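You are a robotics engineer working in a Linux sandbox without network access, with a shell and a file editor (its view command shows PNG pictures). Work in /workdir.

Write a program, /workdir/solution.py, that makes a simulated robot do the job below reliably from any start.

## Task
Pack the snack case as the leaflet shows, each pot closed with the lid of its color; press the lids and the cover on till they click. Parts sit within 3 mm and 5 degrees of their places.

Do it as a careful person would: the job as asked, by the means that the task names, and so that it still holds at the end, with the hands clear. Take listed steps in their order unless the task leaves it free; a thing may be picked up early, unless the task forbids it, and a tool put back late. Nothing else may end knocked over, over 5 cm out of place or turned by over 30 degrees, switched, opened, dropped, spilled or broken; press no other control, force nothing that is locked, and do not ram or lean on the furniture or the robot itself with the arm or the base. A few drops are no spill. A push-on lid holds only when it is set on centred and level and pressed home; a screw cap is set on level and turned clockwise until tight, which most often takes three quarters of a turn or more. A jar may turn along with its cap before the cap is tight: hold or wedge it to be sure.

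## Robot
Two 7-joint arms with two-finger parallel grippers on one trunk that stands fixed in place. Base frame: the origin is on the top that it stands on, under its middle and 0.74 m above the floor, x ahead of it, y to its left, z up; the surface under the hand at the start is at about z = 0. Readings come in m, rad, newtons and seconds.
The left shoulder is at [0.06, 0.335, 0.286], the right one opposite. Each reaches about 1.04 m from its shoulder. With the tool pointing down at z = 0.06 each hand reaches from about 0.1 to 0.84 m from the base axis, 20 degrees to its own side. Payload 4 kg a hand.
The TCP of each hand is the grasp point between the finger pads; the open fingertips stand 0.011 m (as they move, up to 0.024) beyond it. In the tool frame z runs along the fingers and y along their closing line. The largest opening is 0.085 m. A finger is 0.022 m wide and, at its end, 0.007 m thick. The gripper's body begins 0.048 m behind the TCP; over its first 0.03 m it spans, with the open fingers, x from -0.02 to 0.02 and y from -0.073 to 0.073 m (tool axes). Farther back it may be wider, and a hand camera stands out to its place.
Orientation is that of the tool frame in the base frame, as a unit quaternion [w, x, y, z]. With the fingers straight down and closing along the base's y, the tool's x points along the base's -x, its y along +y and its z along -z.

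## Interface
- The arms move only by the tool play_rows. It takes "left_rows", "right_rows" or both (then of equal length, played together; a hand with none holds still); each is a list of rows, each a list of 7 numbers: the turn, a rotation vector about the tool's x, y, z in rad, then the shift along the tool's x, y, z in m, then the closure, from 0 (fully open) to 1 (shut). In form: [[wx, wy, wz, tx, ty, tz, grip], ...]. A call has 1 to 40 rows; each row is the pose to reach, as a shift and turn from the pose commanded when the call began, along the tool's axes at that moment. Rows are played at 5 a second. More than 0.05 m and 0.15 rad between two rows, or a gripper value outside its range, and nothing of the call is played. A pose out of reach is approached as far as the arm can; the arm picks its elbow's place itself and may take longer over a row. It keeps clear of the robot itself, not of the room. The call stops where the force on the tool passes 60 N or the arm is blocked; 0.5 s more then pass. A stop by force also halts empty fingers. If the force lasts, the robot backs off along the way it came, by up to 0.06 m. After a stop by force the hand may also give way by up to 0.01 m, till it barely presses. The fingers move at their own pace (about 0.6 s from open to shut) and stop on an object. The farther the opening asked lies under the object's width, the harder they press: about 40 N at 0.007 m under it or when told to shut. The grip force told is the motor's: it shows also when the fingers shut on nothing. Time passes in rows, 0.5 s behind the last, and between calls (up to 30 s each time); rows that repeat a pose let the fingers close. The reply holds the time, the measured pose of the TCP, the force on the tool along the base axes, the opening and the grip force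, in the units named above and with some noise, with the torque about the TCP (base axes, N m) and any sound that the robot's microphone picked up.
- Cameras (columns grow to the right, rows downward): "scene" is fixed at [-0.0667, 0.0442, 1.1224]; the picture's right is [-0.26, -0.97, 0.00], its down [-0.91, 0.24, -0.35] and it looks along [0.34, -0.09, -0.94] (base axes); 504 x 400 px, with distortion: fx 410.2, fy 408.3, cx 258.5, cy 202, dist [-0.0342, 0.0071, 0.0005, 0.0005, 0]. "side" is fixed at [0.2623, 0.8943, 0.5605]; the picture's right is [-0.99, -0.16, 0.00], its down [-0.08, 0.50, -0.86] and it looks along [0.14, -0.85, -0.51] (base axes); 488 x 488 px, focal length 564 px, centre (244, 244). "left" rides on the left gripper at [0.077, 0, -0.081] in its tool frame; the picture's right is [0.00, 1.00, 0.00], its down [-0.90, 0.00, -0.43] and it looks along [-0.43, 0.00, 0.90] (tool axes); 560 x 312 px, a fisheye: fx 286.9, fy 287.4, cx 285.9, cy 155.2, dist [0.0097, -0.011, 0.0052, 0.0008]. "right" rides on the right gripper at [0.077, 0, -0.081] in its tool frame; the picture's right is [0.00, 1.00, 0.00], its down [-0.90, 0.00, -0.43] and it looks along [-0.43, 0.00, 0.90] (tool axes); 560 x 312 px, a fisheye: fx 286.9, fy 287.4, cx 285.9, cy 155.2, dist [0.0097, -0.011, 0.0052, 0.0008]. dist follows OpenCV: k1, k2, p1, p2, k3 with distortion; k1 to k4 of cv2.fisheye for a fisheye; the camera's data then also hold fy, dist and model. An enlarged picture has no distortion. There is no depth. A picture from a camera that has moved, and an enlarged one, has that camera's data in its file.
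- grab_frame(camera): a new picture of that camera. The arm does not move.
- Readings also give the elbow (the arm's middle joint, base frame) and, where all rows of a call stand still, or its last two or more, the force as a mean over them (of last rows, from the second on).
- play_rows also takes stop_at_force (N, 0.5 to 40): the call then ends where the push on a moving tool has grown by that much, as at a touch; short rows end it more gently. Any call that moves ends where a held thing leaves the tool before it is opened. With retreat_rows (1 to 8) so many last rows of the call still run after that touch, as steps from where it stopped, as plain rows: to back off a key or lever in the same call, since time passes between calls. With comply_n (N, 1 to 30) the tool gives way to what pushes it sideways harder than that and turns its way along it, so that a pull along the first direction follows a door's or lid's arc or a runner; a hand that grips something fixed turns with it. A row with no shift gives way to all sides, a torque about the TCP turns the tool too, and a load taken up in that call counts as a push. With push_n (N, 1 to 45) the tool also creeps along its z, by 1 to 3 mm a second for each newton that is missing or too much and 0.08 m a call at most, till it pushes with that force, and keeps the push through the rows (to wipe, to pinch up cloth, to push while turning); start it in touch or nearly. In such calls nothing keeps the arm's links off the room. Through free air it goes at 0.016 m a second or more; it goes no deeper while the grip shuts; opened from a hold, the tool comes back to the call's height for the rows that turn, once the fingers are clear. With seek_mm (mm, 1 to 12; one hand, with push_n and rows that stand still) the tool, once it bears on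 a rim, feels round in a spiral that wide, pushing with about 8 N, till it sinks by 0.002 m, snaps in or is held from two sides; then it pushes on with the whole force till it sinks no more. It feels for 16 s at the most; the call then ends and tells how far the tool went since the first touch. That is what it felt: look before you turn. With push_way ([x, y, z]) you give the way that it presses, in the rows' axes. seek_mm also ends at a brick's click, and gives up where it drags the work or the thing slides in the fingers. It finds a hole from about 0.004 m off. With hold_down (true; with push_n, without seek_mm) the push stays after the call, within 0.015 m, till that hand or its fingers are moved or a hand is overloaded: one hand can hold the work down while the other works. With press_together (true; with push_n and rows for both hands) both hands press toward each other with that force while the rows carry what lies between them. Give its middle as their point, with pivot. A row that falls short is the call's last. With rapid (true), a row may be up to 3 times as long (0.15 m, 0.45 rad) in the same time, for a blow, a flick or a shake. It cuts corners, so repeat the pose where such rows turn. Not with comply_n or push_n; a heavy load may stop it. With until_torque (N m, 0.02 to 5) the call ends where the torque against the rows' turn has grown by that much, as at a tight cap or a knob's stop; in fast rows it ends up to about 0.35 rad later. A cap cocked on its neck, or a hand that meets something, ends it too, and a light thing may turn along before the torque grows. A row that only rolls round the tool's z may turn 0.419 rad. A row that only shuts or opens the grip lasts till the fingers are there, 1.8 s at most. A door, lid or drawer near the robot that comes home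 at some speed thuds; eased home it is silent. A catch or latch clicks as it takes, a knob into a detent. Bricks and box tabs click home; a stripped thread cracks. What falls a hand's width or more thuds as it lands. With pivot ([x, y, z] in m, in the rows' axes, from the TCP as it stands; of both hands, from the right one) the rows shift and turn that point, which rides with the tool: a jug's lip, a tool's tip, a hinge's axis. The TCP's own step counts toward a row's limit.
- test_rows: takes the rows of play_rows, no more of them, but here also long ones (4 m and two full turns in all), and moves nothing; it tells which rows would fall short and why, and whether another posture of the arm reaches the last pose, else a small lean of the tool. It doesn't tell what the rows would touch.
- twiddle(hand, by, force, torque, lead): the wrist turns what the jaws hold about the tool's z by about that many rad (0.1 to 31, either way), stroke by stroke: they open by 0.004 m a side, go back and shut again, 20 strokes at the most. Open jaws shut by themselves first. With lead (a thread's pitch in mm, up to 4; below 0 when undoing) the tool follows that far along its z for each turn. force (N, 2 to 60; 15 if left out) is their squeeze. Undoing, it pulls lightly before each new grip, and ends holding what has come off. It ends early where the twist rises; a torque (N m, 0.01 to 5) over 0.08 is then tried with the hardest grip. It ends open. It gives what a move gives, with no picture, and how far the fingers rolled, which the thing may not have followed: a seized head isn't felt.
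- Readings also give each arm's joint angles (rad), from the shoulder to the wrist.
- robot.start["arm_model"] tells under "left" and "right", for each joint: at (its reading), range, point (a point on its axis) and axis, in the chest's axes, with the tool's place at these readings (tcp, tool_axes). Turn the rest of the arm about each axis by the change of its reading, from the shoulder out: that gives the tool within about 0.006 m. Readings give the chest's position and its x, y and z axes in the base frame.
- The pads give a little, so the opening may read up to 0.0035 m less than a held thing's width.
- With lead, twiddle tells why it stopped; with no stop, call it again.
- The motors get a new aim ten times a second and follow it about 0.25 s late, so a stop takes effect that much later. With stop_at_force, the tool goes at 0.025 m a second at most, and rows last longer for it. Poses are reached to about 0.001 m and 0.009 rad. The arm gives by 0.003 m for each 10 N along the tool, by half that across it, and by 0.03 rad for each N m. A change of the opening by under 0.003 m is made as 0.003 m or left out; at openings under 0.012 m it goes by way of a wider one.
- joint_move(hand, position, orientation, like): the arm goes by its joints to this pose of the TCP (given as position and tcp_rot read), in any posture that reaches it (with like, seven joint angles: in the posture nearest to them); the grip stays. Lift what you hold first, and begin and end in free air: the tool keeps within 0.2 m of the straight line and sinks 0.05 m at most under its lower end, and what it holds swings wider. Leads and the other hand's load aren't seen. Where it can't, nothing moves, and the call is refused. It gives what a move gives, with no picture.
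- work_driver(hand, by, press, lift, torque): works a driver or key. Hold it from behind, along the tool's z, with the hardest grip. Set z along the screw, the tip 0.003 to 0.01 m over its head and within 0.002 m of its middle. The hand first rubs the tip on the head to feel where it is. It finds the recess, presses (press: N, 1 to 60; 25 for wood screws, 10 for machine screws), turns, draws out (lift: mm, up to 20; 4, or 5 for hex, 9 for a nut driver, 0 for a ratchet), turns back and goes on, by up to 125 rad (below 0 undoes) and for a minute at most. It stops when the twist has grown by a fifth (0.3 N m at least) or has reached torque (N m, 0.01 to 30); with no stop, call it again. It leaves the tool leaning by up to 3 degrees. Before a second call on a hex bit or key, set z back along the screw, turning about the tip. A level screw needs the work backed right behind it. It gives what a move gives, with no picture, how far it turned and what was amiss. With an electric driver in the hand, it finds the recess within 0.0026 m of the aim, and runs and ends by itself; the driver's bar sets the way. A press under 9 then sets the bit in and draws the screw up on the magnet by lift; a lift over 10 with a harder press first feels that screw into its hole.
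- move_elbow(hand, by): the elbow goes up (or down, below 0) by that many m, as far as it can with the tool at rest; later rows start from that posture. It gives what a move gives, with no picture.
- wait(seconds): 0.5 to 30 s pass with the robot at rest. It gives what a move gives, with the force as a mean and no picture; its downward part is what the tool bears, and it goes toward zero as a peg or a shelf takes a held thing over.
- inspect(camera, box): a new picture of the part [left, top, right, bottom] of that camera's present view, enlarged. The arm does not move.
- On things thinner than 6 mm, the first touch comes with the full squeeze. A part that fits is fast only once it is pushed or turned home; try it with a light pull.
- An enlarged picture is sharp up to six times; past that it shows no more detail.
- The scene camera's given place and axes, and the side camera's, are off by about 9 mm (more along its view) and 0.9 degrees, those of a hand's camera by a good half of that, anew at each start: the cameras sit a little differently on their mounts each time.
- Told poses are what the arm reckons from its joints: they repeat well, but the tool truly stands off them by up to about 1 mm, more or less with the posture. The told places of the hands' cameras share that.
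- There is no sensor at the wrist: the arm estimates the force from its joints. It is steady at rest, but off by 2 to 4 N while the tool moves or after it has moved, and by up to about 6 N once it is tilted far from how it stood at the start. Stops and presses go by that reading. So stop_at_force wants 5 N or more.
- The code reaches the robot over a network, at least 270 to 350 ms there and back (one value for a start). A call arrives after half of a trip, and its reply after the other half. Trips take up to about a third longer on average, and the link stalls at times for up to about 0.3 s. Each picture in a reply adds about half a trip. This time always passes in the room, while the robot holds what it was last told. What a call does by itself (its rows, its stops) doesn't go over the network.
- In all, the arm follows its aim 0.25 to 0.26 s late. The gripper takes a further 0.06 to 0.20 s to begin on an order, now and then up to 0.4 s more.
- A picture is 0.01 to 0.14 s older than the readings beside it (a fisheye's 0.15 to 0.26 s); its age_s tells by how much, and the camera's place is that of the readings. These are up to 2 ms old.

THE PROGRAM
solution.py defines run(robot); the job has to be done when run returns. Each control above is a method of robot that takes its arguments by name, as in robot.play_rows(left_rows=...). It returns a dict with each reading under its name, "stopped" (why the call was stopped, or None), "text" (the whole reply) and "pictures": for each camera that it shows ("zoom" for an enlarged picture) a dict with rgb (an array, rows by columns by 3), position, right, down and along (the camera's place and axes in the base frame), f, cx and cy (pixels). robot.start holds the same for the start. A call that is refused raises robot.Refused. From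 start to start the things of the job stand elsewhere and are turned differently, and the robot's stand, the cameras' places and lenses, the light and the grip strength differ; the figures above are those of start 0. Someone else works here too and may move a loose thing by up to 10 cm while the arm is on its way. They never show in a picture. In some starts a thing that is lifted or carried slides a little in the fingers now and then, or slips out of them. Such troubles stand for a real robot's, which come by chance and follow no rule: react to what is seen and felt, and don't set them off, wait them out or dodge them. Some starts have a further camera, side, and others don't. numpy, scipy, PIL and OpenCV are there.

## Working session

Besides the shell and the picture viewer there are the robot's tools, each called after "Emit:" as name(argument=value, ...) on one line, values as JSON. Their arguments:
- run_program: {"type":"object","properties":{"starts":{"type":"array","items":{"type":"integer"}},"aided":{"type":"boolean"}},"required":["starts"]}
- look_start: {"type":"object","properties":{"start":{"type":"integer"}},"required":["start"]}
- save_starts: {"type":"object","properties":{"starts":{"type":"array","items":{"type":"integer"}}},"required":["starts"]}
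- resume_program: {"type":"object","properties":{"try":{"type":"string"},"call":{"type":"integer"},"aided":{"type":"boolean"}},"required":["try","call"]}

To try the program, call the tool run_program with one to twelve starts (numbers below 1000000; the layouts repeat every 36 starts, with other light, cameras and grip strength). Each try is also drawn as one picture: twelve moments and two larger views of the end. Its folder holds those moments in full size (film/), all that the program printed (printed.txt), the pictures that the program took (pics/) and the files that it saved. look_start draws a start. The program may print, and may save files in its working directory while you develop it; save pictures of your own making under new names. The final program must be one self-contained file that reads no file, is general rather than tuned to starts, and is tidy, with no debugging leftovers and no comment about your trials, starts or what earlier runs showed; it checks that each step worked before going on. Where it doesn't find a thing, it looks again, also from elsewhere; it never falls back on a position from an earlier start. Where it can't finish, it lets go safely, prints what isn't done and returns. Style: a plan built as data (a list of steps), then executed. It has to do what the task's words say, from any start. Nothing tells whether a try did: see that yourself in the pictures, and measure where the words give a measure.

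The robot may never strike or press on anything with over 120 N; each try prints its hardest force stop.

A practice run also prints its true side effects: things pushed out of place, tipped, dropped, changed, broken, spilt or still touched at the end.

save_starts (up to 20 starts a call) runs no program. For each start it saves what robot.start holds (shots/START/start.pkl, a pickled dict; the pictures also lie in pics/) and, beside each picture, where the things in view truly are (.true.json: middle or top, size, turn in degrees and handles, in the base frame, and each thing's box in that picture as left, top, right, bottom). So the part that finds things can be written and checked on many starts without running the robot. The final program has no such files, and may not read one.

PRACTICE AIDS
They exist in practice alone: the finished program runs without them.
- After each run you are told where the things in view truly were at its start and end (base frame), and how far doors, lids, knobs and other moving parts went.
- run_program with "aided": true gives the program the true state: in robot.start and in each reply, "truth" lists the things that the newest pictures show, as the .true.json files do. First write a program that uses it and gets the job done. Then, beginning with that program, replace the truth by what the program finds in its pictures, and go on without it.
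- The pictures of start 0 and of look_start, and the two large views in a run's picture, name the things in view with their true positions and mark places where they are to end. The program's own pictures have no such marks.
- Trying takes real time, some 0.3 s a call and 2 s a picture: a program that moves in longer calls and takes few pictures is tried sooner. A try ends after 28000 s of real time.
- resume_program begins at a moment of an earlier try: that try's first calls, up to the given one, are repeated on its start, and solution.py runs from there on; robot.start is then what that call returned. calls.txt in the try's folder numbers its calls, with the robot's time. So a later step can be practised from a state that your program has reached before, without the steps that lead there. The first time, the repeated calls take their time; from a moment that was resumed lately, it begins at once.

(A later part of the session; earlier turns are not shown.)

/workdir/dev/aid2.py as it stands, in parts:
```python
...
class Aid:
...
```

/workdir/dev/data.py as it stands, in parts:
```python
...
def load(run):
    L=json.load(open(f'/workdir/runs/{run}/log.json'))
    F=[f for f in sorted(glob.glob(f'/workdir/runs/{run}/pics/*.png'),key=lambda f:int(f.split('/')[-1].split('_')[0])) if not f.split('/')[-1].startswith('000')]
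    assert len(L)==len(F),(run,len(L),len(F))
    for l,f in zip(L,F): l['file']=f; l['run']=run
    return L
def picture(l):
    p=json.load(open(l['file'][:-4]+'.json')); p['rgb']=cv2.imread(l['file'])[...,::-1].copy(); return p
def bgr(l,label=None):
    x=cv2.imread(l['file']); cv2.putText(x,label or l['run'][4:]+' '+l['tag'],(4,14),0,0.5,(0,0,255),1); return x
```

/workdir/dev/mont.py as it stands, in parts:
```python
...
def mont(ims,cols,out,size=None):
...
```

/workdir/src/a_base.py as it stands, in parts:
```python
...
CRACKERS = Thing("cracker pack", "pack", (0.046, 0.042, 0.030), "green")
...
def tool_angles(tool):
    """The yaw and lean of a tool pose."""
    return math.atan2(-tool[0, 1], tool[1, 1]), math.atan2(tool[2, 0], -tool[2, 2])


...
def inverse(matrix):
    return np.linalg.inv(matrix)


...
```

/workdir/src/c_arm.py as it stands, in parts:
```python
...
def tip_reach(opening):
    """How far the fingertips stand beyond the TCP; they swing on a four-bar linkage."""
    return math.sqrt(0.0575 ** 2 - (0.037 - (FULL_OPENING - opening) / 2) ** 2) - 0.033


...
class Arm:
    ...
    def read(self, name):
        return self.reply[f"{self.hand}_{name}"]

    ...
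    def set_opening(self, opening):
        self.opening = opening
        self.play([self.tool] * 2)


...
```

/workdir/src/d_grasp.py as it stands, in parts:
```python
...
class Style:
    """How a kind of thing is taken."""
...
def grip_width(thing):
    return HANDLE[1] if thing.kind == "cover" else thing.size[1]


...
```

```bash
cd /workdir && cat src/d_grasp.py dev/tw.py dev/aid2.py dev/data.py dev/mk2.sh dev/mont.py dev/mlib.py
```

```text
# ---------------------------------------------------------------------------------
# Choosing a grip
# ---------------------------------------------------------------------------------

HOVER = 0.075        # a hand looks at a thing from this far over its grip
CARRY_HEIGHT = 0.072  # of a carried thing's underside
LEANS = (0.0, 0.17, -0.17, 0.35, -0.35, 0.52, -0.52, 0.65, 0.8)


@dataclass(frozen=True)
class Style:
    """How a kind of thing is taken."""
    depths: tuple       # heights of the fingertips over its underside, the best first
    gap: float          # open on each side of it
    squeeze: float      # opening asked under its width
    lean_cost: float


STYLES = {
    "divider": Style((0.020,), 0.008, 0.008, 1.0),
    "pot": Style((0.018, 0.022), 0.004, 0.003, 4.0),
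    "lid": Style((0.0015,), 0.004, 0.004, 8.0),
    "pack": Style((0.008, 0.010, 0.012, 0.014), 0.004, 0.003, 4.0),
    "cover": Style((0.014,), 0.008, 0.008, 8.0),
}
RELEASE_GAP = 0.002


@dataclass
class Grasp:
    hand: str
    grip: np.ndarray    # the thing's pose in the tool frame
    seat: np.ndarray    # the pose that the thing is to be brought to
    cost: float


def grip_width(thing):
    return HANDLE[1] if thing.kind == "cover" else thing.size[1]


def grip_shapes(thing):
    """The ways to hold a thing: its poses in the tool frame, each with a cost."""
    style, width = STYLES[thing.kind], grip_width(thing)
    yaws = np.arange(24) * math.pi / 12 if thing.kind in ("pot", "lid") else (0, math.pi)
    shifts = {0.0: 0.0}
    if thing.kind == "divider":
        shifts = {shift: 12 * abs(shift) for shift in np.arange(-6, 7) * 0.01}
    depths = list(style.depths)
    if thing.kind == "pack" and thing.size[2] > 0.025:
        depths = [depth + 0.004 for depth in depths]
    for yaw, lean, shift, (rank, depth) in itertools.product(yaws, LEANS, shifts, enumerate(depths)):
        overlap = thing.size[2] - depth
        low_corner = (math.copysign(PAD_HALF_WIDTH, -lean) if lean else 0, 0, tip_reach(width))
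        bite = min(PAD_HALF_WIDTH * math.cos(lean), 0.3 * overlap / max(abs(math.tan(lean)), 1e-9))
        corner_x = math.copysign(bite, lean) if lean else 0
        tool = upright((shift, 0, depth), yaw) @ tool_pose((corner_x, 0, 0), 0, lean) @ pose(-np.array(low_corner))
        yield inverse(tool), style.lean_cost * abs(lean) + 0.5 * (lean < 0) + shifts[shift] + 0.15 * rank


def ease(hand, tools, balls, solids):
    """What it costs a hand to work at these poses; infinite where it cannot."""
    tools = np.asarray(tools)
    spare, twist = posture(hand, tools)
    spare = np.minimum(spare, posture(hand, shifted(tools, UP * HOVER))[0])
    from_end = math.pi - np.abs(twist - math.pi)
    costs = np.full(len(tools), np.inf)
    able = (spare > 0.003) & (from_end > DEAD_TWIST + 0.08)
    if able.any():
        gap = clearance(balls, tools[able], solids)
        body_gap = clearance(balls, tools[able], ROBOT_SOLIDS)
        cost = (400 * np.maximum(0.004 - gap, 0) + 20 * np.maximum(0.02 - gap, 0)
                + 60 * np.maximum(0.025 - body_gap, 0) + 30 * np.maximum(0.025 - spare[able], 0)
                + np.maximum(0.7 - from_end[able], 0))
        costs[able] = np.where((gap > 0.0005) & (body_gap > 0.003), cost, np.inf)
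    return costs


def grasps(thing, where, seats, solids):
    """All ways for either hand to bring a thing to one of the seats, the best first."""
    grips, shape_costs = map(np.array, zip(*grip_shapes(thing)))
    width = grip_width(thing)
    taking, leaving = (hand_balls(width + 2 * gap) for gap in (STYLES[thing.kind].gap, RELEASE_GAP))
    found = []
    for hand in SHOULDERS:
        costs = shape_costs + ease(hand, where @ inverse(grips), taking, solids)
        able = np.flatnonzero(np.isfinite(costs))
        if len(able) == 0:
            continue
        setting = np.array([ease(hand, seat @ inverse(grips[able]), leaving, solids) + cost
                            for seat, cost in seats])
        for index, best, cost in zip(able, setting.argmin(0), setting.min(0)):
            if np.isfinite(cost):
                found.append(Grasp(hand, grips[index], seats[best][0], costs[index] + cost))
    return sorted(found, key=lambda grasp: grasp.cost)


def equal_seats(thing, seat):
    """The poses that count as a seat, each with a cost."""
    if thing.kind in ("pot", "lid"):
        return [(seat @ upright((0, 0, 0), turn), 0.0) for turn in np.arange(24) * math.pi / 12]
    return [(seat, 0.0), (seat @ upright((0, 0, 0), math.pi), 0.3 * (thing.kind == "pack"))]


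TRUE_NAMES={'snack case':CASE,'leaflet':LEAFLET,'snack case cover':COVER,'long divider':LONG_DIVIDER,'raisin box':RAISINS,'mini cracker pack':CRACKERS,'oat bite pack':OAT_BITE}
for _c in POTS: TRUE_NAMES[f'{_c} dip pot']=POTS[_c]; TRUE_NAMES[f'{_c} dip pot lid']=LIDS[_c]
def true_pose(o,th): return upright([*o['centre'][:2],o['centre'][2]-th.size[2]/2],math.radians(o['yaw']))
def true_world(T):
    W={}
    for o in T:
        th=TRUE_NAMES.get(o['name'])
        if o['name']=='white tray' and o['size'][1]<0.3: th=TRAY
        if th: W[th]=true_pose(o,th)
    sh=sorted([o for o in T if o['name']=='short divider'],key=lambda o:-o['centre'][0])
    for th,o in zip(SHORT_DIVIDERS,sh): W[th]=true_pose(o,th)
    if TRAY not in W and POTS['red'] in W: W[TRAY]=shifted(W[POTS['red']],[0,0,-0.005])
    return W
import json,time
def extra(r):
    ex=[l for l in r['text'].split('\n') if not l.startswith(('left_','right_','chest','t:','left joints allow','right joints allow'))]
    return ' | '.join(e[:90] for e in ex)
LOOKS=[(h,(x,sd*y,0.27),-sd*np.pi/2) for h,sd in(('left',1),('right',-1)) for x,y in((0.36,0.58),(0.43,0.35),(0.38,0.10))]
class Aid:
    def __init__(s,robot):
        s.robot=robot; s.arms={h:Arm(robot,h) for h in SHOULDERS}; s.W=true_world(robot.start['truth']); s.log=[]
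        if LEAFLET not in s.W: s.W[LEAFLET]=upright([0.635,s.W[CASE][1,3],0],-np.pi/2)
    def solids(s,*skip): return np.vstack([solids_of(k,v) for k,v in s.W.items() if k not in skip])
    def all(s,*skip): return np.vstack([s.solids(*skip),ROBOT_SOLIDS])
    def show(s,a,tag,goal=None):
        e='' if goal is None else f"err {np.round(1000*(a.tool[:3,3]-goal[:3,3]),1)} {np.round(1000*turn_of(a.tool@inverse(goal)))}"
        print(f"  {a.reply['t']:.0f} {tag} {e} F{a.read('wrist_force')} w{a.width} g{a.read('gripper_force')} {extra(a.reply)}")
    def pic(s,a,tag,P=None,half=None):
        r=s.robot.grab_frame(camera=a.hand); s.log.append(dict(tag=tag,hand=a.hand,tool=a.tool.tolist(),w=a.width,truth=r['truth']))
        if P is not None:
            c=r['pictures'][a.hand]; d=np.array(P)-c['position']; v=np.array([d@c['right'],d@c['down']]); th=math.atan2(np.linalg.norm(v),d@c['along']); uv=unit(v)*th*c['f']+[c['cx'],c['cy']]
            h=int(min(150,c['f']*math.atan(half/np.linalg.norm(d)))); u=int(np.clip(uv[0],h,560-h)); v=int(np.clip(uv[1],h,312-h))
            z=s.robot.inspect(camera=a.hand,box=[u-h,v-h,u+h,v+h]); s.log.append(dict(tag=tag+' zoom',hand=a.hand,tool=a.tool.tolist(),w=a.width,truth=z['truth']))
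        return r['truth']
    def true(s,th,T,near):
        best=None
        for o in T:
            k=TRUE_NAMES.get(o['name'])
            if k is th or (o['name']=='short divider' and th in SHORT_DIVIDERS):
                p=true_pose(o,th)
                if best is None or distance(p,near)<distance(best[0],near): best=(p,o)
        return best
    def rep(s,th,T,exp,tag):
        b=s.true(th,T,exp)
        if b is None: print('   ',tag,'not seen'); return exp
        d=b[0][:3,3]-exp[:3,3]; flag='!!' if np.linalg.norm(d)>0.0022 or b[1]['tilt']>1 else ''
        print('   ',flag,tag,'TRUE-exp',np.round(1000*d,1),'yaw',round(math.degrees(wrap(yaw_of(b[0])-yaw_of(exp),math.pi)),1),'tilt',b[1]['tilt'],b[1]['foot_top_z']); return b[0]
    def park(s,a):
        if distance(a.tool,a.rest)>0.02: a.travel(a.rest,s.all())
    def survey(s):
        s.park(s.arms['right'])
        for h in SHOULDERS:
            a=s.arms[h]
            for hand,p,yaw in LOOKS:
                if hand!=h: continue
                try: a.travel(tool_pose(p,yaw),s.all())
                except Setback as e: print('look',p,e); continue
                T=s.pic(a,'survey')
                for k,v in true_world(T).items():
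                    if k not in s.W: s.W[k]=v
            hd=math.atan2(*(s.W[CASE][:3,3]-SHOULDERS[h])[1::-1]); views=[tool_pose(s.W[CASE][:3,3]+UP*0.14,hd+k*np.pi/2+np.pi/4) for k in range(4)]
            tw=posture(h,views)[1]; order=np.argsort(tw)
            if a.twist>np.pi: order=order[::-1]
            for i in order:
                try: a.travel(views[i],s.all())
                except Setback as e: print('calib',i,tw[i],e); continue
                s.pic(a,'calib')
            s.park(a)
    def lost(s,a,th,now):
        a.load=None; a.opening=0.06; a.glide(shifted(a.tool,UP*0.05)); T=s.pic(a,'lost '+th.name)+s.robot.grab_frame(camera='scene')['truth']; s.log.append(dict(tag='scene',truth=T))
        b=s.true(th,T,now); print('  !! LANDED',b and b[1],np.round(a.tool[:3,3],3))
        if b is None or b[1]['tilt']>5: raise Setback('fallen')
        s.W[th]=b[0]; return False
    def step(s,st):
        th=st.thing; sty=STYLES[th.kind]; w=grip_width(th); print(th.name)
        skip=(th,) if st.support is CASE else (th,st.support)
        for attempt in range(3):
            seat=s.W[st.support]@upright(st.seat,st.turn)
            for n,g in enumerate(grasps(th,s.W[th],equal_seats(th,seat),s.solids(*skip))[:30]):
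                a=s.arms[g.hand]; s.park(s.arms['left' if g.hand=='right' else 'right'])
                take=s.W[th]@inverse(g.grip); hover=shifted(take,UP*HOVER); a.opening=w+2*sty.gap
                path=a.route(hover,s.all(),[take])
                if path: break
                print('  rejected',g.hand,np.round(tool_angles(take),2),round(g.cost,2))
            else: raise Setback('no grasp')
            print('  grasp',g.hand,np.round(tool_angles(take),2),round(g.cost,2))
            a.follow(path); s.show(a,'hover',hover)
            T=s.pic(a,'hover '+th.name,apply(s.W[th],[[0,0,th.size[2]]])[0],th.size[0]*0.6+0.012)
            now=s.rep(th,T,s.W[th],'at hover')
            if distance(now,s.W[th])<0.003: break
            print('  !! MOVED'); s.W[th]=now
        a.glide(take,0.01,stop_at_force=8); s.show(a,'down',take)
        T=s.pic(a,'down '+th.name); now=s.rep(th,T,s.W[th],'at down')
        if distance(now,s.W[th])>0.003 or a.reply['stopped']:
            print('  !! MOVED late'); s.W[th]=now; a.glide(hover); return False
        a.set_opening(max(0,w-sty.squeeze)); s.show(a,'closed',take)
        grip=inverse(a.tool)@s.W[th]; a.load=th; a.grip=grip; start=s.W.pop(th)
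        a.glide(shifted(a.tool,UP*(CARRY_HEIGHT-start[2,3]))); s.show(a,'lifted')
        T=s.pic(a,'lifted '+th.name); now=s.rep(th,T,a.tool@grip,'lifted')
        if abs(a.width-w)>0.004 or np.linalg.norm(now[:3,3]-(a.tool@grip)[:3,3])>0.025:
            print('  !! LOST at lift'); return s.lost(a,th,now)
        put=g.seat@inverse(g.grip); over=shifted(put,UP*(CARRY_HEIGHT-g.seat[2,3]))
        try: a.travel(over,s.all())
        except Setback as e:
            print('  !!',e,a.read('joint angles'),np.round(a.tool[:3,3],3),np.round(tool_angles(a.tool),2),np.round(over[:3,3],3),np.round(tool_angles(over),2))
            if 'no clear' in str(e): raise RuntimeError('stuck')
        s.show(a,'over',over)
        T=s.pic(a,'held '+th.name,apply(a.tool@grip,[[0,0,th.size[2]/2]])[0],0.045); now=s.rep(th,T,a.tool@grip,'held')
        if abs(a.width-w)>0.004 or np.linalg.norm(now[:3,3]-(a.tool@grip)[:3,3])>0.025:
            print('  !! LOST in carry'); return s.lost(a,th,now)
        sup=s.rep(st.support,T,s.W[st.support],'support')
        d=(now[:3,3]-(a.tool@grip)[:3,3])-(sup[:3,3]-s.W[st.support][:3,3]); s.W[st.support]=sup
        if np.linalg.norm(d)>0.0015: print('  correcting',np.round(1000*d,1)); put=shifted(put,-d); a.glide(shifted(over,-d*[1,1,0]))
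        a.glide(shifted(put,-UP*(0.003 if th.kind=='divider' else -0.001 if st.clicks else 0.0)),0.005,stop_at_force=6); s.show(a,'touch',put)
        def press(goal):
            for force in (15,25,35,45):
                a.play([a.aim]*5,push_n=force,push_way=(a.tool[:3,:3].T@-UP).tolist()); s.show(a,f'push {force}',goal)
                if 'snap' in a.reply['text']: break
            a.glide(shifted(a.aim,UP*0.04)); s.show(a,'eased',goal)
        a.load=None; a.set_opening(w+2*RELEASE_GAP+(0.012 if th.kind in('divider','cover') else 0)); s.show(a,'opened',put)
        if st.clicks:
            tool=tool_pose((0,0,0),tool_angles(a.tool)[0]); tool[:3,3]=(sup@upright(st.seat))[:3,3]+UP*(th.size[2]+0.001+tip_reach(0))
            a.glide(shifted(a.tool,UP*0.025)); a.set_opening(0); a.glide(shifted(tool,UP*0.01)); a.glide(tool,0.005); s.show(a,'on top',tool); press(tool)
            a.opening=0.05
        a.glide(shifted(put,UP*HOVER))
        T=s.pic(a,'done '+th.name,apply(g.seat,[[0,0,th.size[2]]])[0],0.04); s.W[th]=s.rep(th,T,sup@upright(st.seat,st.turn),'done'); s.W[CASE]=s.rep(CASE,T,s.W[CASE],'case')
        return True
def run(robot):
    j=Aid(robot); t=time.time()
    try:
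        j.survey()
        for st in PLAN:
            if st.support not in j.W: continue
            for k in range(4):
                try:
                    if j.step(st): break
                except Setback as e:
                    print('!! SETBACK',e); break
        for a in j.arms.values(): j.park(a)
    except Exception as e: print('!! ERROR',repr(e))
    json.dump(j.log,open('log.json','w')); print(' '*2500+'real',time.time()-t)
import json,glob,cv2,numpy as np
def load(run):
    L=json.load(open(f'/workdir/runs/{run}/log.json'))
    F=[f for f in sorted(glob.glob(f'/workdir/runs/{run}/pics/*.png'),key=lambda f:int(f.split('/')[-1].split('_')[0])) if not f.split('/')[-1].startswith('000')]
    assert len(L)==len(F),(run,len(L),len(F))
    for l,f in zip(L,F): l['file']=f; l['run']=run
    return L
def picture(l):
    p=json.load(open(l['file'][:-4]+'.json')); p['rgb']=cv2.imread(l['file'])[...,::-1].copy(); return p
def bgr(l,label=None):
    x=cv2.imread(l['file']); cv2.putText(x,label or l['run'][4:]+' '+l['tag'],(4,14),0,0.5,(0,0,255),1); return x
#!/bin/bash
cd /workdir; cat "$@" > solution.py; python3 -m py_compile solution.py
import sys,cv2,numpy as np
def mont(ims,cols,out,size=None):
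    if size: ims=[cv2.resize(i,size,interpolation=cv2.INTER_AREA if i.shape[1]>size[0] else cv2.INTER_CUBIC) for i in ims]
    h=max(i.shape[0] for i in ims);w=max(i.shape[1] for i in ims)
    rows=(len(ims)+cols-1)//cols
    M=np.zeros((rows*h,cols*w,3),np.uint8)
    for k,i in enumerate(ims):
        if i.ndim==2:i=cv2.cvtColor(i,cv2.COLOR_GRAY2BGR)
        M[k//cols*h:k//cols*h+i.shape[0],k%cols*w:k%cols*w+i.shape[1]]=i
    cv2.imwrite(out,M)
if __name__=='__main__':
    cols=int(sys.argv[1]); sc=float(sys.argv[2]); ims=[]
    for f in sys.argv[3:]:
        i=cv2.imread(f); i=cv2.resize(i,None,fx=sc,fy=sc,interpolation=cv2.INTER_CUBIC if sc>1 else cv2.INTER_AREA)
        cv2.putText(i,f.split('/')[-1][:-4],(4,14),0,0.45,(0,0,255),1); ims.append(i)
    mont(ims,cols,'/workdir/dev/view/m.png')
import numpy as np, cv2, math
from scipy.spatial.transform import Rotation as Rot

def quat_R(q): return Rot.from_quat([q[1],q[2],q[3],q[0]]).as_matrix()
def R_quat(R):
    q=Rot.from_matrix(R).as_quat(); return [float(q[3]),float(q[0]),float(q[1]),float(q[2])]
DOWN=np.diag([-1.,1,-1])
def down(yaw=0.,pitch=0.):
    return Rot.from_euler('z',yaw).as_matrix()@DOWN@Rot.from_euler('y',pitch).as_matrix()

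class Bot:
    def __init__(s,robot):
        s.r=robot; s.last=robot.start
        s.p={h:np.array(robot.start[h+'_position'],float) for h in('left','right')}
        s.R={h:quat_R(robot.start[h+'_tcp_rot']) for h in('left','right')}
        s.g={h:1-min(1,robot.start[h+'_grip_width']/0.085) for h in('left','right')}
    def meas(s,h): return np.array(s.last[h+'_position'],float),quat_R(s.last[h+'_tcp_rot'])
    def rows(s,h,way,step=0.04,rstep=0.14,g=None):
        p0,R0=s.p[h],s.R[h]; p,R=p0,R0; out=[]
        g=s.g[h] if g is None else g
        for (q,Q) in way:
            q=np.array(q,float); Q=R if Q is None else Q
            w=Rot.from_matrix(R.T@Q).as_rotvec()
            n=max(1,int(np.ceil(max(np.linalg.norm(q-p)/step,np.linalg.norm(w)/rstep)-1e-9)))
            for i in range(1,n+1):
                out.append((p+(q-p)*i/n,R@Rot.from_rotvec(w*i/n).as_matrix(),g))
            p,R=q,Q
        return out
    def rel(s,h,poses):
        p0,R0=s.p[h],s.R[h]
        return [[*map(float,Rot.from_matrix(R0.T@R).as_rotvec()),*map(float,R0.T@(p-p0)),float(g)] for p,R,g in poses]
    def play(s,h,poses,quiet=False,**kw):
        for i in range(0,len(poses),40):
            c=poses[i:i+40]
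            r=s.r.play_rows(**{h+'_rows':s.rel(h,c)},**kw); s.last=r
            s.p[h],s.R[h],s.g[h]=c[-1]
            if not quiet: s.show(h,r)
            if r['stopped'] or kw:
                s.p[h],s.R[h]=s.meas(h)
                break
        return r
    def show(s,h,r):
        p,R=s.meas(h)
        print(f"t={r['t']} {h} cmd",np.round(s.p[h],4),'got',p,'roterr',np.round(Rot.from_matrix(R@s.R[h].T).as_rotvec(),4),'F',r[h+'_wrist_force'],'T',r[h+'_torque'],'w',r[h+'_grip_width'],'gf',r[h+'_gripper_force'],'stop',(r['stopped'] or '')[:30])
        ex=[l for l in r['text'].split('\n') if not l.startswith(('left_','right_','chest','t:','left joints allow','right joints allow'))]
        ex=[l for l in ex if not l.startswith('stopped in')]
        if ex: print('   TEXT',ex)
        ks=[k for k in r if not k.startswith(('left','right','chest','stopped')) and k not in('t','text','stopped','pictures','truth')]
        if ks: print('   KEYS',{k:r[k] for k in ks})
    def move(s,h,p,R=None,step=0.04,rstep=0.14,g=None,**kw):
        return s.play(h,s.rows(h,[(p,R)],step,rstep,g),**kw)
    def grip(s,h,w,n=1):
        return s.play(h,[(s.p[h],s.R[h],1-w/0.085)]*n)
def project(cam,P):
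    P=np.asarray(P,float); d=P-np.asarray(cam['position'])
    x=d@np.asarray(cam['right']);y=d@np.asarray(cam['down']);z=d@np.asarray(cam['along'])
    f=cam['f'];fy=cam.get('fy',f);m=cam.get('model')
    if m=='fisheye':
        r=np.hypot(x,y);t=np.arctan2(r,z);k=cam['dist'];t2=t*t
        td=t*(1+t2*(k[0]+t2*(k[1]+t2*(k[2]+t2*k[3]))));sc=td/np.maximum(r,1e-12);a,b=x*sc,y*sc
    else:
        a,b=x/z,y/z
        if m=='radial':
            k=cam['dist'];r2=a*a+b*b;g=1+r2*(k[0]+r2*(k[1]+r2*k[4]))
            a,b=a*g+2*k[2]*a*b+k[3]*(r2+2*a*a),b*g+k[2]*(r2+2*b*b)+2*k[3]*a*b
    return np.stack([f*a+cam['cx'],fy*b+cam['cy']],-1)
def zoom_at(robot,name,cam,P,half):
    uv=project(cam,P); H,W=cam['rgb'].shape[:2]
    u=int(np.clip(uv[0],half,W-half)); v=int(np.clip(uv[1],half,H-half))
    return robot.inspect(camera=name,box=[u-half,v-half,u+half,v+half])
def handcam(b,h):
    p,R=b.meas(h); c=dict(b.r.start['pictures'][h]); s=b.r.start
    p0,R0=np.array(s[h+'_position']),quat_R(s[h+'_tcp_rot']); D=R@R0.T
    c['position']=p+D@(c['position']-p0)
    for k in('right','down','along'): c[k]=D@c[k]
    return c
def view(b,h,P,dist,yaw=0.,pitch=0.):
    R=down(yaw,pitch); ax=R@np.array([-0.43,0,0.903]); 
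    b.move(h,np.array(P)-ax*dist-R@np.array([0.077,0,-0.081]),R)

def ext(w): return 0.011+math.sqrt(0.0575**2-(0.037-(0.085-w)/2)**2)-0.044
def tr(robot,cam='scene',only=None):
    r=robot.grab_frame(camera=cam)
    for o in r['truth']:
        if only is None or any(k in o['name'] for k in only): print('   TRUE',o['name'],o['centre'],o['yaw'],o['tilt'],o['foot_top_z'])
    return r['truth']
def Rz(a): return Rot.from_euler('z',a).as_matrix()
```

```bash
cd /workdir && ls runs && python3 - <<'E'
import sys; sys.path.insert(0,'dev')
from data import *
from mont import mont
L=load('013_start4')
print([ (i,l['tag']) for i,l in enumerate(L)])
mont([bgr(l) for l in L if l['tag'] in('survey','calib')][:12],3,'dev/view/m.png')
p=picture(L[0]); print({k:v for k,v in p.items() if k!='rgb'}); print(L[0]['truth'][:3])
E
```

```text
003_start0
004_start0
005_start0
006_start0
007_start0
008_start0
009_start0
010_start1
010_start3
010_start4
010_start5
010_start6
010_start7
011_start1
011_start4
012_start1
013_start1
013_start10
013_start11
013_start3
013_start4
013_start5
013_start6
013_start7
013_start8
013_start9
014_start0
015_start0
015_start3
015_start4
015_start9
[(0, 'survey'), (1, 'survey'), (2, 'survey'), (3, 'calib'), (4, 'calib'), (5, 'calib'), (6, 'calib'), (7, 'survey'), (8, 'survey'), (9, 'survey'), (10, 'calib'), (11, 'calib'), (12, 'calib'), (13, 'calib'), (14, 'hover long divider'), (15, 'hover long divider zoom'), (16, 'down long divider'), (17, 'lifted long divider'), (18, 'held long divider'), (19, 'held long divider zoom'), (20, 'done long divider'), (21, 'done long divider zoom'), (22, 'hover first short divider'), (23, 'hover first short divider zoom'), (24, 'down first short divider'), (25, 'lifted first short divider'), (26, 'lost first short divider'), (27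, 'scene'), (28, 'hover first short divider'), (29, 'hover first short divider zoom'), (30, 'down first short divider'), (31, 'lifted first short divider'), (32, 'held first short divider'), (33, 'held first short divider zoom'), (34, 'done first short divider'), (35, 'done first short divider zoom'), (36, 'hover second short divider'), (37, 'hover second short divider zoom'), (38, 'down second short divider'), (39, 'lifted second short divider'), (40, 'lost second short divider'), (41, 'scene'), (42, 'hover second short divider'), (43, 'hover second short divider zoom'), (44, 'down second short divider'), (45, 'lifted second short divider'), (46, 'held second short divider'), (47, 'held second short divider zoom'), (48, 'done second short divider'), (49, 'done second short divider zoom'), (50, 'hover blue pot'), (51, 'hover blue pot zoom'), (52, 'down blue pot'), (53, 'lifted blue pot'), (54, 'held blue pot'), (55, 'held blue pot zoom'), (56, 'done blue pot'), (57, 'done blue pot zoom'), (58, 'hover yellow pot'), (59, 'hover yellow pot zoom'), (60, 'down yellow pot'), (61, 'lifted yellow pot'), (62, 'held yellow pot'), (63, 'held yellow pot zoom'), (64, 'done yellow pot'), (65, 'done yellow pot zoom'), (66, 'hover red pot'), (67, 'hover red pot zoom'), (68, 'down red pot'), (69, 'lifted red pot'), (70, 'held red pot'), (71, 'held red pot zoom'), (72, 'done red pot'), (73, 'done red pot zoom'), (74, 'hover blue lid'), (75, 'hover blue lid zoom'), (76, 'down blue lid'), (77, 'lifted blue lid'), (78, 'held blue lid'), (79, 'held blue lid zoom'), (80, 'done blue lid'), (81, 'done blue lid zoom'), (82, 'hover yellow lid'), (83, 'hover yellow lid zoom'), (84, 'down yellow lid'), (85, 'lifted yellow lid'), (86, 'held yellow lid'), (87, 'held yellow lid zoom'), (88, 'done yellow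 lid'), (89, 'done yellow lid zoom'), (90, 'hover red lid'), (91, 'hover red lid zoom'), (92, 'down red lid'), (93, 'lifted red lid'), (94, 'held red lid'), (95, 'held red lid zoom'), (96, 'done red lid'), (97, 'done red lid zoom'), (98, 'hover oat bite pack'), (99, 'hover oat bite pack zoom'), (100, 'down oat bite pack'), (101, 'lifted oat bite pack'), (102, 'held oat bite pack'), (103, 'held oat bite pack zoom'), (104, 'done oat bite pack'), (105, 'done oat bite pack zoom'), (106, 'hover cracker pack'), (107, 'hover cracker pack zoom'), (108, 'down cracker pack'), (109, 'lifted cracker pack'), (110, 'held cracker pack'), (111, 'held cracker pack zoom'), (112, 'done cracker pack'), (113, 'done cracker pack zoom'), (114, 'hover raisin box'), (115, 'hover raisin box zoom'), (116, 'down raisin box'), (117, 'lifted raisin box'), (118, 'held raisin box'), (119, 'held raisin box zoom'), (120, 'done raisin box'), (121, 'done raisin box zoom'), (122, 'hover cover'), (123, 'hover cover zoom'), (124, 'down cover'), (125, 'lifted cover'), (126, 'held cover'), (127, 'held cover zoom'), (128, 'done cover'), (129, 'done cover zoom')]
{'position': [0.3591, 0.6568, 0.3513], 'right': [1.0, -0.002, 0.0027], 'down': [-0.003, -0.9025, 0.4306], 'along': [0.0016, -0.4306, -0.9025], 'f': 286.9, 'cx': 285.9, 'cy': 155.2, 'fy': 287.4, 'dist': [0.0097, -0.011, 0.0052, 0.0008], 'model': 'fisheye', 'age_s': 0.216}
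[{'name': 'snack case', 'centre': [0.377, -0.141, 0.028], 'size': [0.246, 0.166, 0.056], 'yaw': -88.0, 'tilt': 0, 'foot_top_z': [0.0, 0.056]}, {'name': 'long divider', 'centre': [0.313, -0.427, 0.03], 'size': [0.238, 0.003, 0.042], 'yaw': -92.0, 'tilt': 0, 'foot_top_z': [0.009, 0.051]}, {'name': 'short divider', 'centre': [0.273, -0.425, 0.03], 'size': [0.158, 0.003, 0.042], 'yaw': -92.0, 'tilt': 0, 'foot_top_z': [0.009, 0.051]}]
```

View /workdir/dev/view/m.png

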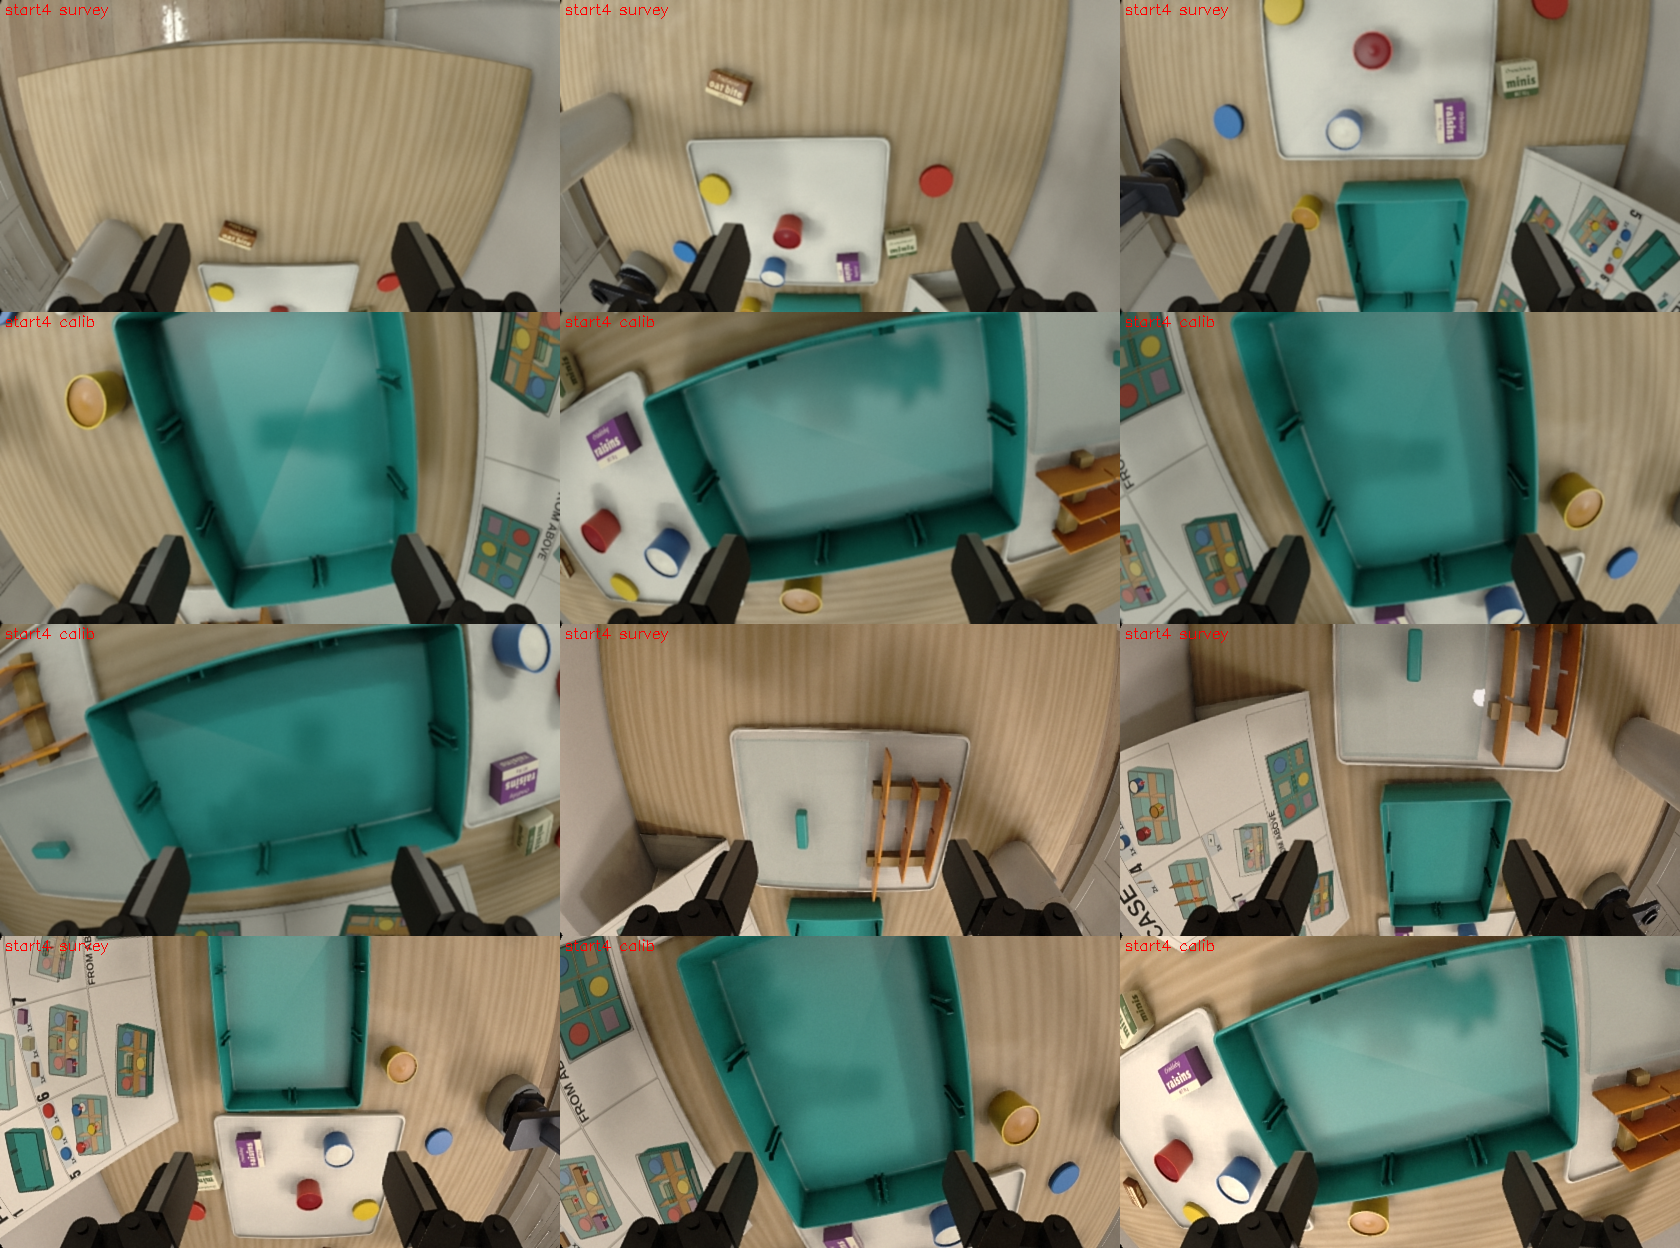

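```bash
cd /workdir && python3 - <<'E'
import re
s=open('src/d_grasp.py').read()
s=s.replace('''    "pot": Style((0.018, 0.022), 0.004, 0.003, 4.0),
    "lid": Style((0.0015,), 0.004, 0.004, 8.0),
    "pack": Style((0.008, 0.010, 0.012, 0.014), 0.004, 0.003, 4.0),''','''    "pot": Style((0.012, 0.015, 0.018, 0.022), 0.004, 0.008, 4.0),
    "lid": Style((0.0015,), 0.004, 0.008, 8.0),
    "pack": Style((0.004, 0.006, 0.008, 0.010, 0.012, 0.014), 0.004, 0.007, 4.0),''')
s=s.replace('"divider": Style((0.020,), 0.008, 0.008, 1.0)','"divider": Style((0.014, 0.020), 0.008, 0.008, 1.0)')
s=s.replace("shift: 12 * abs(shift)","shift: 40 * abs(shift)")
open('src/d_grasp.py','w').write(s)
s=open('dev/aid2.py').read()
s=s.replace("a.set_opening(max(0,w-sty.squeeze))","a.set_opening(max(0,w-(0.0055 if th is CRACKERS else sty.squeeze)))")
s=s.replace("print('  grasp',g.hand,np.round(tool_angles(take),2),round(g.cost,2))","print('  grasp',g.hand,np.round(tool_angles(take),2),round(g.cost,2),'tcp in thing',np.round(1000*inverse(g.grip)[:3,3],1))")
s=s.replace("    j=Aid(robot); t=time.time()\n","    j=Aid(robot); t=time.time(); import sys; old=sys.stdout; sys.stdout=open('out.txt','w')\n")
s=s.replace("print(' '*2500+'real',time.time()-t)","sys.stdout.close(); sys.stdout=old; print('real',time.time()-t)")
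s=s.replace("s.survey","s.survey")
open('dev/aid2.py','w').write(s)
E
cat dev/t_plan.py; cat dev/truth.py; grep -n "LOST\|LANDED\|MOVED\|SETBACK" runs/013_*/printed.txt | cut -c1-220
```

```text
import sys,time; sys.path.insert(0,'/workdir/dev')
exec(''.join(open(f'/workdir/{f}').read() for f in('src/a_base.py','src/c_arm.py','src/d_grasp.py','dev/tw.py')))
from truth import truth
for s in range(36):
    W=true_world(truth(s)); out=[]; t=time.time()
    if LEAFLET not in W: W[LEAFLET]=upright([0.635,W[CASE][1,3],0],-np.pi/2)
    for st in PLAN:
        th=st.thing; seat=W[st.support]@upright(st.seat,st.turn)
        sol=np.vstack([solids_of(k,v) for k,v in W.items() if k is not th and (k is not st.support or k is CASE)])
        G=grasps(th,W[th],equal_seats(th,seat),sol)
        if G:
            g=G[0]; tool=W[th]@inverse(g.grip); out.append(f"{g.hand[0]}{tool_angles(tool)[1]:+.1f}/{g.cost:.1f}")
        else: out.append('  NONE   ')
        W[th]=seat
    print(f'{s:2d}',' '.join(o.replace('+0.0','    ').replace('-0.0','    ') for o in out),f'{time.time()-t:.0f}s')
import json,glob
import numpy as np
def truth(s):
    out={}
    for f in sorted(glob.glob(f'/workdir/shots/{s}/pics/*.true.json')):
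        for o in json.load(open(f))['things']:
            key=(o['name'],tuple(o['centre']))
            out[key]=o
    return list(out.values())
if __name__=='__main__':
    from collections import defaultdict
    D=defaultdict(list)
    for s in range(36):
        for o in truth(s):
            D[(o['name'],tuple(o['size']))].append(o['centre']+[o['yaw'],o['tilt']])
    for k,v in D.items():
        v=np.array(v); print(k,len(v),v.min(0),v.max(0))
runs/013_start1/printed.txt:55:  !! MOVED late
runs/013_start1/printed.txt:81:  !! LOST at lift
runs/013_start1/printed.txt:82:  !! LANDED {'name': 'yellow dip pot', 'centre': [0.362, 0.137, 0.023], 'size': [0.042, 0.042, 0.036], 'yaw': -115.0, 'tilt': 0, 'foot_top_z': [0.005, 0.041]} [0.361 0.138 0.164]
runs/013_start1/printed.txt:222:  !! LOST in carry
runs/013_start1/printed.txt:223:  !! LANDED {'name': 'raisin box', 'centre': [0.382, 0.076, 0.021], 'size': [0.05, 0.036, 0.022], 'yaw': -100.0, 'tilt': 22, 'foot_top_z': [0.0, 0.042]} [0.354 0.036 0.159]
runs/013_start1/printed.txt:224:!! SETBACK fallen
runs/013_start10/printed.txt:104:  !! MOVED late
runs/013_start11/printed.txt:163:!! SETBACK no grasp
runs/013_start11/printed.txt:165:!! SETBACK no grasp
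runs/013_start11/printed.txt:167:!! SETBACK no grasp
runs/013_start3/printed.txt:26:  !! LOST at lift
runs/013_start3/printed.txt:27:  !! LANDED {'name': 'short divider', 'centre': [0.263, -0.333, 0.03], 'size': [0.158, 0.003, 0.042], 'yaw': -87.0, 'tilt': 1, 'foot_top_z': [0.009, 0.051]} [ 0.261 -0.302  0.166]
runs/013_start3/printed.txt:171:!! SETBACK no grasp
runs/013_start3/printed.txt:173:!! SETBACK no grasp
runs/013_start3/printed.txt:175:!! SETBACK no grasp
runs/013_start4/printed.txt:26:  !! LOST at lift
runs/013_start4/printed.txt:27:  !! LANDED {'name': 'short divider', 'centre': [0.273, -0.421, 0.03], 'size': [0.158, 0.003, 0.042], 'yaw': -92.0, 'tilt': 0, 'foot_top_z': [0.009, 0.051]} [ 0.274 -0.386  0.17 ]
runs/013_start4/printed.txt:53:  !! LOST at lift
runs/013_start4/printed.txt:54:  !! LANDED {'name': 'short divider', 'centre': [0.233, -0.424, 0.03], 'size': [0.158, 0.003, 0.042], 'yaw': -92.0, 'tilt': 0, 'foot_top_z': [0.009, 0.051]} [ 0.235 -0.38   0.169]
runs/013_start6/printed.txt:93:  !! LOST in carry
runs/013_start6/printed.txt:94:  !! LANDED {'name': 'red dip pot', 'centre': [0.398, 0.239, 0.025], 'size': [0.042, 0.042, 0.036], 'yaw': -65.0, 'tilt': 87, 'foot_top_z': [-0.004, 0.054]} [0.363 0.21  0.162]
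runs/013_start6/printed.txt:95:!! SETBACK fallen
runs/013_start7/printed.txt:26:  !! LOST at lift
runs/013_start7/printed.txt:27:  !! LANDED {'name': 'short divider', 'centre': [0.257, -0.39, 0.038], 'size': [0.158, 0.003, 0.042], 'yaw': -85.0, 'tilt': 7, 'foot_top_z': [0.008, 0.068]} [ 0.254 -0.356  0.168]
runs/013_start7/printed.txt:28:!! SETBACK fallen
runs/013_start7/printed.txt:146:  !! LOST in carry
runs/013_start7/printed.txt:147:  !! LANDED {'name': 'red dip pot lid', 'centre': [0.291, 0.072, 0.017], 'size': [0.049, 0.049, 0.011], 'yaw': -162.0, 'tilt': 164, 'foot_top_z': [0.003, 0.031]} [0.345 0.025 0.144]
runs/013_start7/printed.txt:148:!! SETBACK fallen
runs/013_start8/printed.txt:203:!! SETBACK no grasp
runs/013_start9/printed.txt:94:  !! LOST in carry
runs/013_start9/printed.txt:95:  !! LANDED {'name': 'red dip pot', 'centre': [0.384, 0.247, 0.025], 'size': [0.042, 0.042, 0.036], 'yaw': -48.0, 'tilt': 87, 'foot_top_z': [0.003, 0.047]} [0.364 0.192 0.163]
runs/013_start9/printed.txt:96:!! SETBACK fallen
runs/013_start9/printed.txt:183:  !! LOST in carry
runs/013_start9/printed.txt:184:  !! LANDED {'name': 'raisin box', 'centre': [0.188, 0.084, 0.011], 'size': [0.05, 0.036, 0.022], 'yaw': -24.0, 'tilt': 0, 'foot_top_z': [0.0, 0.022]} [0.206 0.084 0.158]
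```

```bash
cd /workdir && python3 - <<'E'
s=open('src/d_grasp.py').read()
s=s.replace('''    depths = list(style.depths)
    if thing.kind == "pack" and thing.size[2] > 0.025:
        depths = [depth + 0.004 for depth in depths]
''','')
s=s.replace("enumerate(depths))","enumerate(style.depths))")
s=s.replace("(0.004, 0.006, 0.008, 0.010, 0.012, 0.014)","(0.004, 0.007, 0.010, 0.013, 0.016)")
s=s.replace("        overlap = thing.size[2] - depth\n","        overlap = thing.size[2] - depth\n        if overlap < 0.007:\n            continue\n")
s=s.replace("0.15 * rank","0.4 * rank")
open('src/d_grasp.py','w').write(s)
s=open('dev/t_plan.py').read()
s=s.replace('''out.append(f"{g.hand[0]}{tool_angles(tool)[1]:+.1f}/{g.cost:.1f}")''','''out.append(f"{g.hand[0]}{tool_angles(tool)[1]:+.1f}/{1000*(inverse(g.grip)[2,3]-tip_reach(grip_width(th))):2.0f}"+(f"@{1000*abs(inverse(g.grip)[0,3]):2.0f}" if th.kind=='divider' else ''))''')
open('dev/t_plan.py','w').write(s)
E
python3 dev/t_plan.py
```

```text
 0 r+0.2/16@ 4 l+0.2/16@24 l+0.2/16@24 l    /12 r    /12 r    /12 l    / 2 l    / 1 r    / 1 l    /13 l    /13 r    /13 r    /14 8s
 1 r+0.2/16@ 4 l+0.2/16@24 l+0.2/16@24 r    /12 l    /12 r    /12 l    / 2 r    / 2 r    / 2 r    /13 l    /13 l    /13 r    /14 9s
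 2 l+0.2/16@ 4 l    /14@20 l    /14@20 l    /15 l    /12 r    /12   NONE    l    / 2 r    / 2 l    /13 l    /16 l    /13 r    /14 8s
 3 l+0.2/16@ 4 l    /14@20 l    /14@20 l+0.2/14 r    /12 r    /12 r    / 2 r+0.5/ 4 l+0.2/ 3 l    /13 r+0.2/18 l    /13 r    /14 6s
 4 r+0.2/16@ 4 l+0.3/16@28 l+0.3/16@28 l    /12 l    /12 l    /12 r    / 2 r    / 2 l    / 2 l-0.2/15 l    /13 l    /13 r    /14 8s
 5 l    /14@ 0 l    /14@20 l    /14@20 r    /12 l    /12 l+0.2/14 r    / 2 r    / 2 r    / 2 l    /13 l    /13 l    /13 r    /14 5s
 6 l    /14@ 0 l    /14@20 l    /14@20 l+0.2/14 r    /12 r    /12 l    / 2 l    / 2 r+0.3/ 4 l    /13 r    /13 l    /13 r    /14 5s
 7 r+0.2/16@ 4 l+0.2/16@24 l+0.2/16@24 l    /15 l    /12 r    /12 r    / 2 l    / 2 r    / 2 l    /13 l    /13 l+0.2/15 r    /14 9s
 8 l    /14@ 0 l    /14@20 l+0.3/16@28 r    /12 l    /12 r    /12 r    / 2 r    / 2 l    / 2 l    /13 r    /13 l    /13 r    /14 4s
 9 l    /14@ 0 l    /14@20 l    /14@20 l    /12 l    /12 r+0.2/14 r    / 2 r    / 2 l    / 2 l    /13 r    /13 r    /13 r    /14 6s
10 r+0.2/16@ 4 l+0.2/16@24 l+0.2/16@24 r    /12 r    /12 r    /12 r    / 2 r    / 2 l    / 2 l    /13 l-0.2/15 l    /13 r    /14 6s
11 l+0.2/16@ 4 l+0.2/16@24 l+0.2/16@24 r    /12 l    /12 r    /12 r+0.2/ 3 l    / 2 r    / 2 l-0.4/15 r    /13 r    /13 r    /14 7s
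12 r+0.2/16@ 4 l+0.2/16@24 l+0.2/16@24 l+0.2/14 l    /12 r    /12 l    / 2 l    / 2 l    / 2 l    /13 l    /13 l    /13 r    /14 7s
13 r+0.2/16@ 4 l+0.2/16@34 l+0.2/16@24 l    /12 r    /12 r    /12 l    / 2 l    / 2 l+0.2/ 3 l    /13 l    /13 r    /13 r    /14 7s
14 l+0.2/16@ 4 l    /14@20 l+0.3/16@38 r    /12 r    /12 r    /12 l    / 1 r    / 2 l    / 1 r    /13 r    /13 l    /13 r    /14 6s
15 r+0.2/16@ 4 l+0.2/16@34 l+0.2/16@24 l    /12 r    /12 r    /12 l    / 2 r    / 2 r    / 2 l    /13 r    /13 l    /13 r    /14 7s
16 r+0.2/16@ 4 l+0.2/16@24 l+0.2/16@24 l+0.2/14 r    /12 r    /12 l    / 2 l    / 2 r    / 2 r    /13 l    /13 l    /13 r    /14 7s
17 l+0.2/16@ 4 l    /14@20 l+0.3/16@38 r-0.2/14 r    /12 r    /12 r    / 2 r+0.3/ 4 l-0.2/ 3 l    /13 l    /13 r    /13 r    /14 4s
18 r+0.2/16@ 4 l+0.5/16@32 l+0.3/16@28 l+0.2/14 l    /12 r    /12 r    / 2 r    / 2 l    / 2 l    /13 l    /13 r    /13 r    /14 7s
19 l+0.3/16@ 8 l+0.3/16@28 r-0.4/16@28 l    /12 l    /12 r    /12 l    / 2 l    / 2 r    / 2 r+0.2/15 r    /13 l    /13 r    /14 7s
20 l+0.2/16@ 4 l    /14@20 l    /14@20 r    /12 l    /12 r    /12 r+0.2/ 3 r    / 2 r    / 2 l    /13 l    /16 l    /13 r    /14 7s
21 l+0.3/16@ 8 l+0.2/16@24 l+0.2/16@24 l    /12 l    /12 r    /12 l+0.2/ 3 r    / 2 r    / 2 l    /13 l    /13 r    /13 r    /14 9s
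22 l+0.2/16@ 4 l    /14@20 l    /14@20 r+0.2/14 l    /12 r    /12 r    / 2 r    / 2 l    / 2 l    /13 l    /13 l    /13 r    /14 8s
23 l+0.2/16@ 4 l    /14@20 l    /14@20 l+0.2/14 r    /12 r    /12 l    / 2 r    / 2 l    / 2 r    /13 l    /16 r    /13 r    /14 8s
24 l+0.2/16@ 4 l    /14@20 r-0.5/16@42 l    /12 l    /12 r    /12 r    / 2 r    / 2 l    / 2 r    /13 l    /13 r    /13 r    /14 7s
25 r+0.2/16@ 4 l+0.2/16@24 l+0.2/16@24 l    /12 r    /12 r    /12 l    / 2 l    / 2 l+0.2/ 3 r    /13   NONE    l    /13 r    /14 8s
26 l    /14@ 0 l    /14@20 l    /14@20 l    /12 l    /12 r+0.2/14 r    / 2 r    / 2 l+0.2/ 3 l    /13 l    /13 l    /13 r    /14 7s
27 l+0.3/16@ 8 l+0.2/16@24 l+0.2/16@24 l    /12 l    /12 l    /12 l    / 2 r    / 2 r    / 2 l    /13 l    /13 l    /13 r    /14 9s
28 r+0.2/16@ 4 l+0.3/16@28 r-0.4/16@28 r    /15 r+0.2/14 r    /12 l    / 2 r    / 2 r    / 2 r+0.2/15 r    /13 l    /13 r    /14 7s
29 r+0.2/16@ 4 l+0.2/16@24 l+0.2/16@24 l    /12 l    /12 r    /12 l    / 2 r    / 2 r    / 2 l    /13 l+0.2/15 l    /13 r    /14 8s
30 r+0.2/16@ 4 l+0.2/16@24 l+0.2/16@24 r+0.2/14 r    /12 r    /12 l    / 2 r    / 2 l    / 1 l    /13 r    /13 r    /13 r    /14 6s
31 l+0.2/16@ 4 l    /14@20 l+0.3/16@48 r+0.2/14 l    /12 r    /12 r    / 2 l    / 2 l    / 2 r    /13 l    /13 l    /13 r    /14 6s
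32 r+0.2/16@ 4 l+0.2/16@24 l+0.2/16@24 r+0.2/14 l    /12 r    /12 r    / 2 l    / 2 l    / 2 l    /13 l    /13 l    /13 r    /14 7s
33 l+0.2/16@ 4 l    /14@20 l+0.3/16@48 r    /12 r    /12 r    /12 l    / 2 r    / 2 r+0.2/ 3 l    /13 r    /13 r    /13 r    /14 7s
34 l    /14@ 0 l    /14@20 l    /14@20 l    /12 l    /12 l+0.2/14 r    / 2 r+0.3/ 4 l    / 1 l    /13 r    /13 r+0.2/15 l    /14 5s
35 r+0.2/16@ 4 l+0.2/16@24 l+0.2/16@24 r    /12 l    /12 r    /12 l    / 2 r    / 2 r    / 2 l    /13 l    /13 r    /13 r    /14 8s
```

```bash
cd /workdir && dev/mk2.sh src/a_base.py src/c_arm.py src/d_grasp.py dev/tw.py dev/aid2.py && echo ok
```

```text
ok
```

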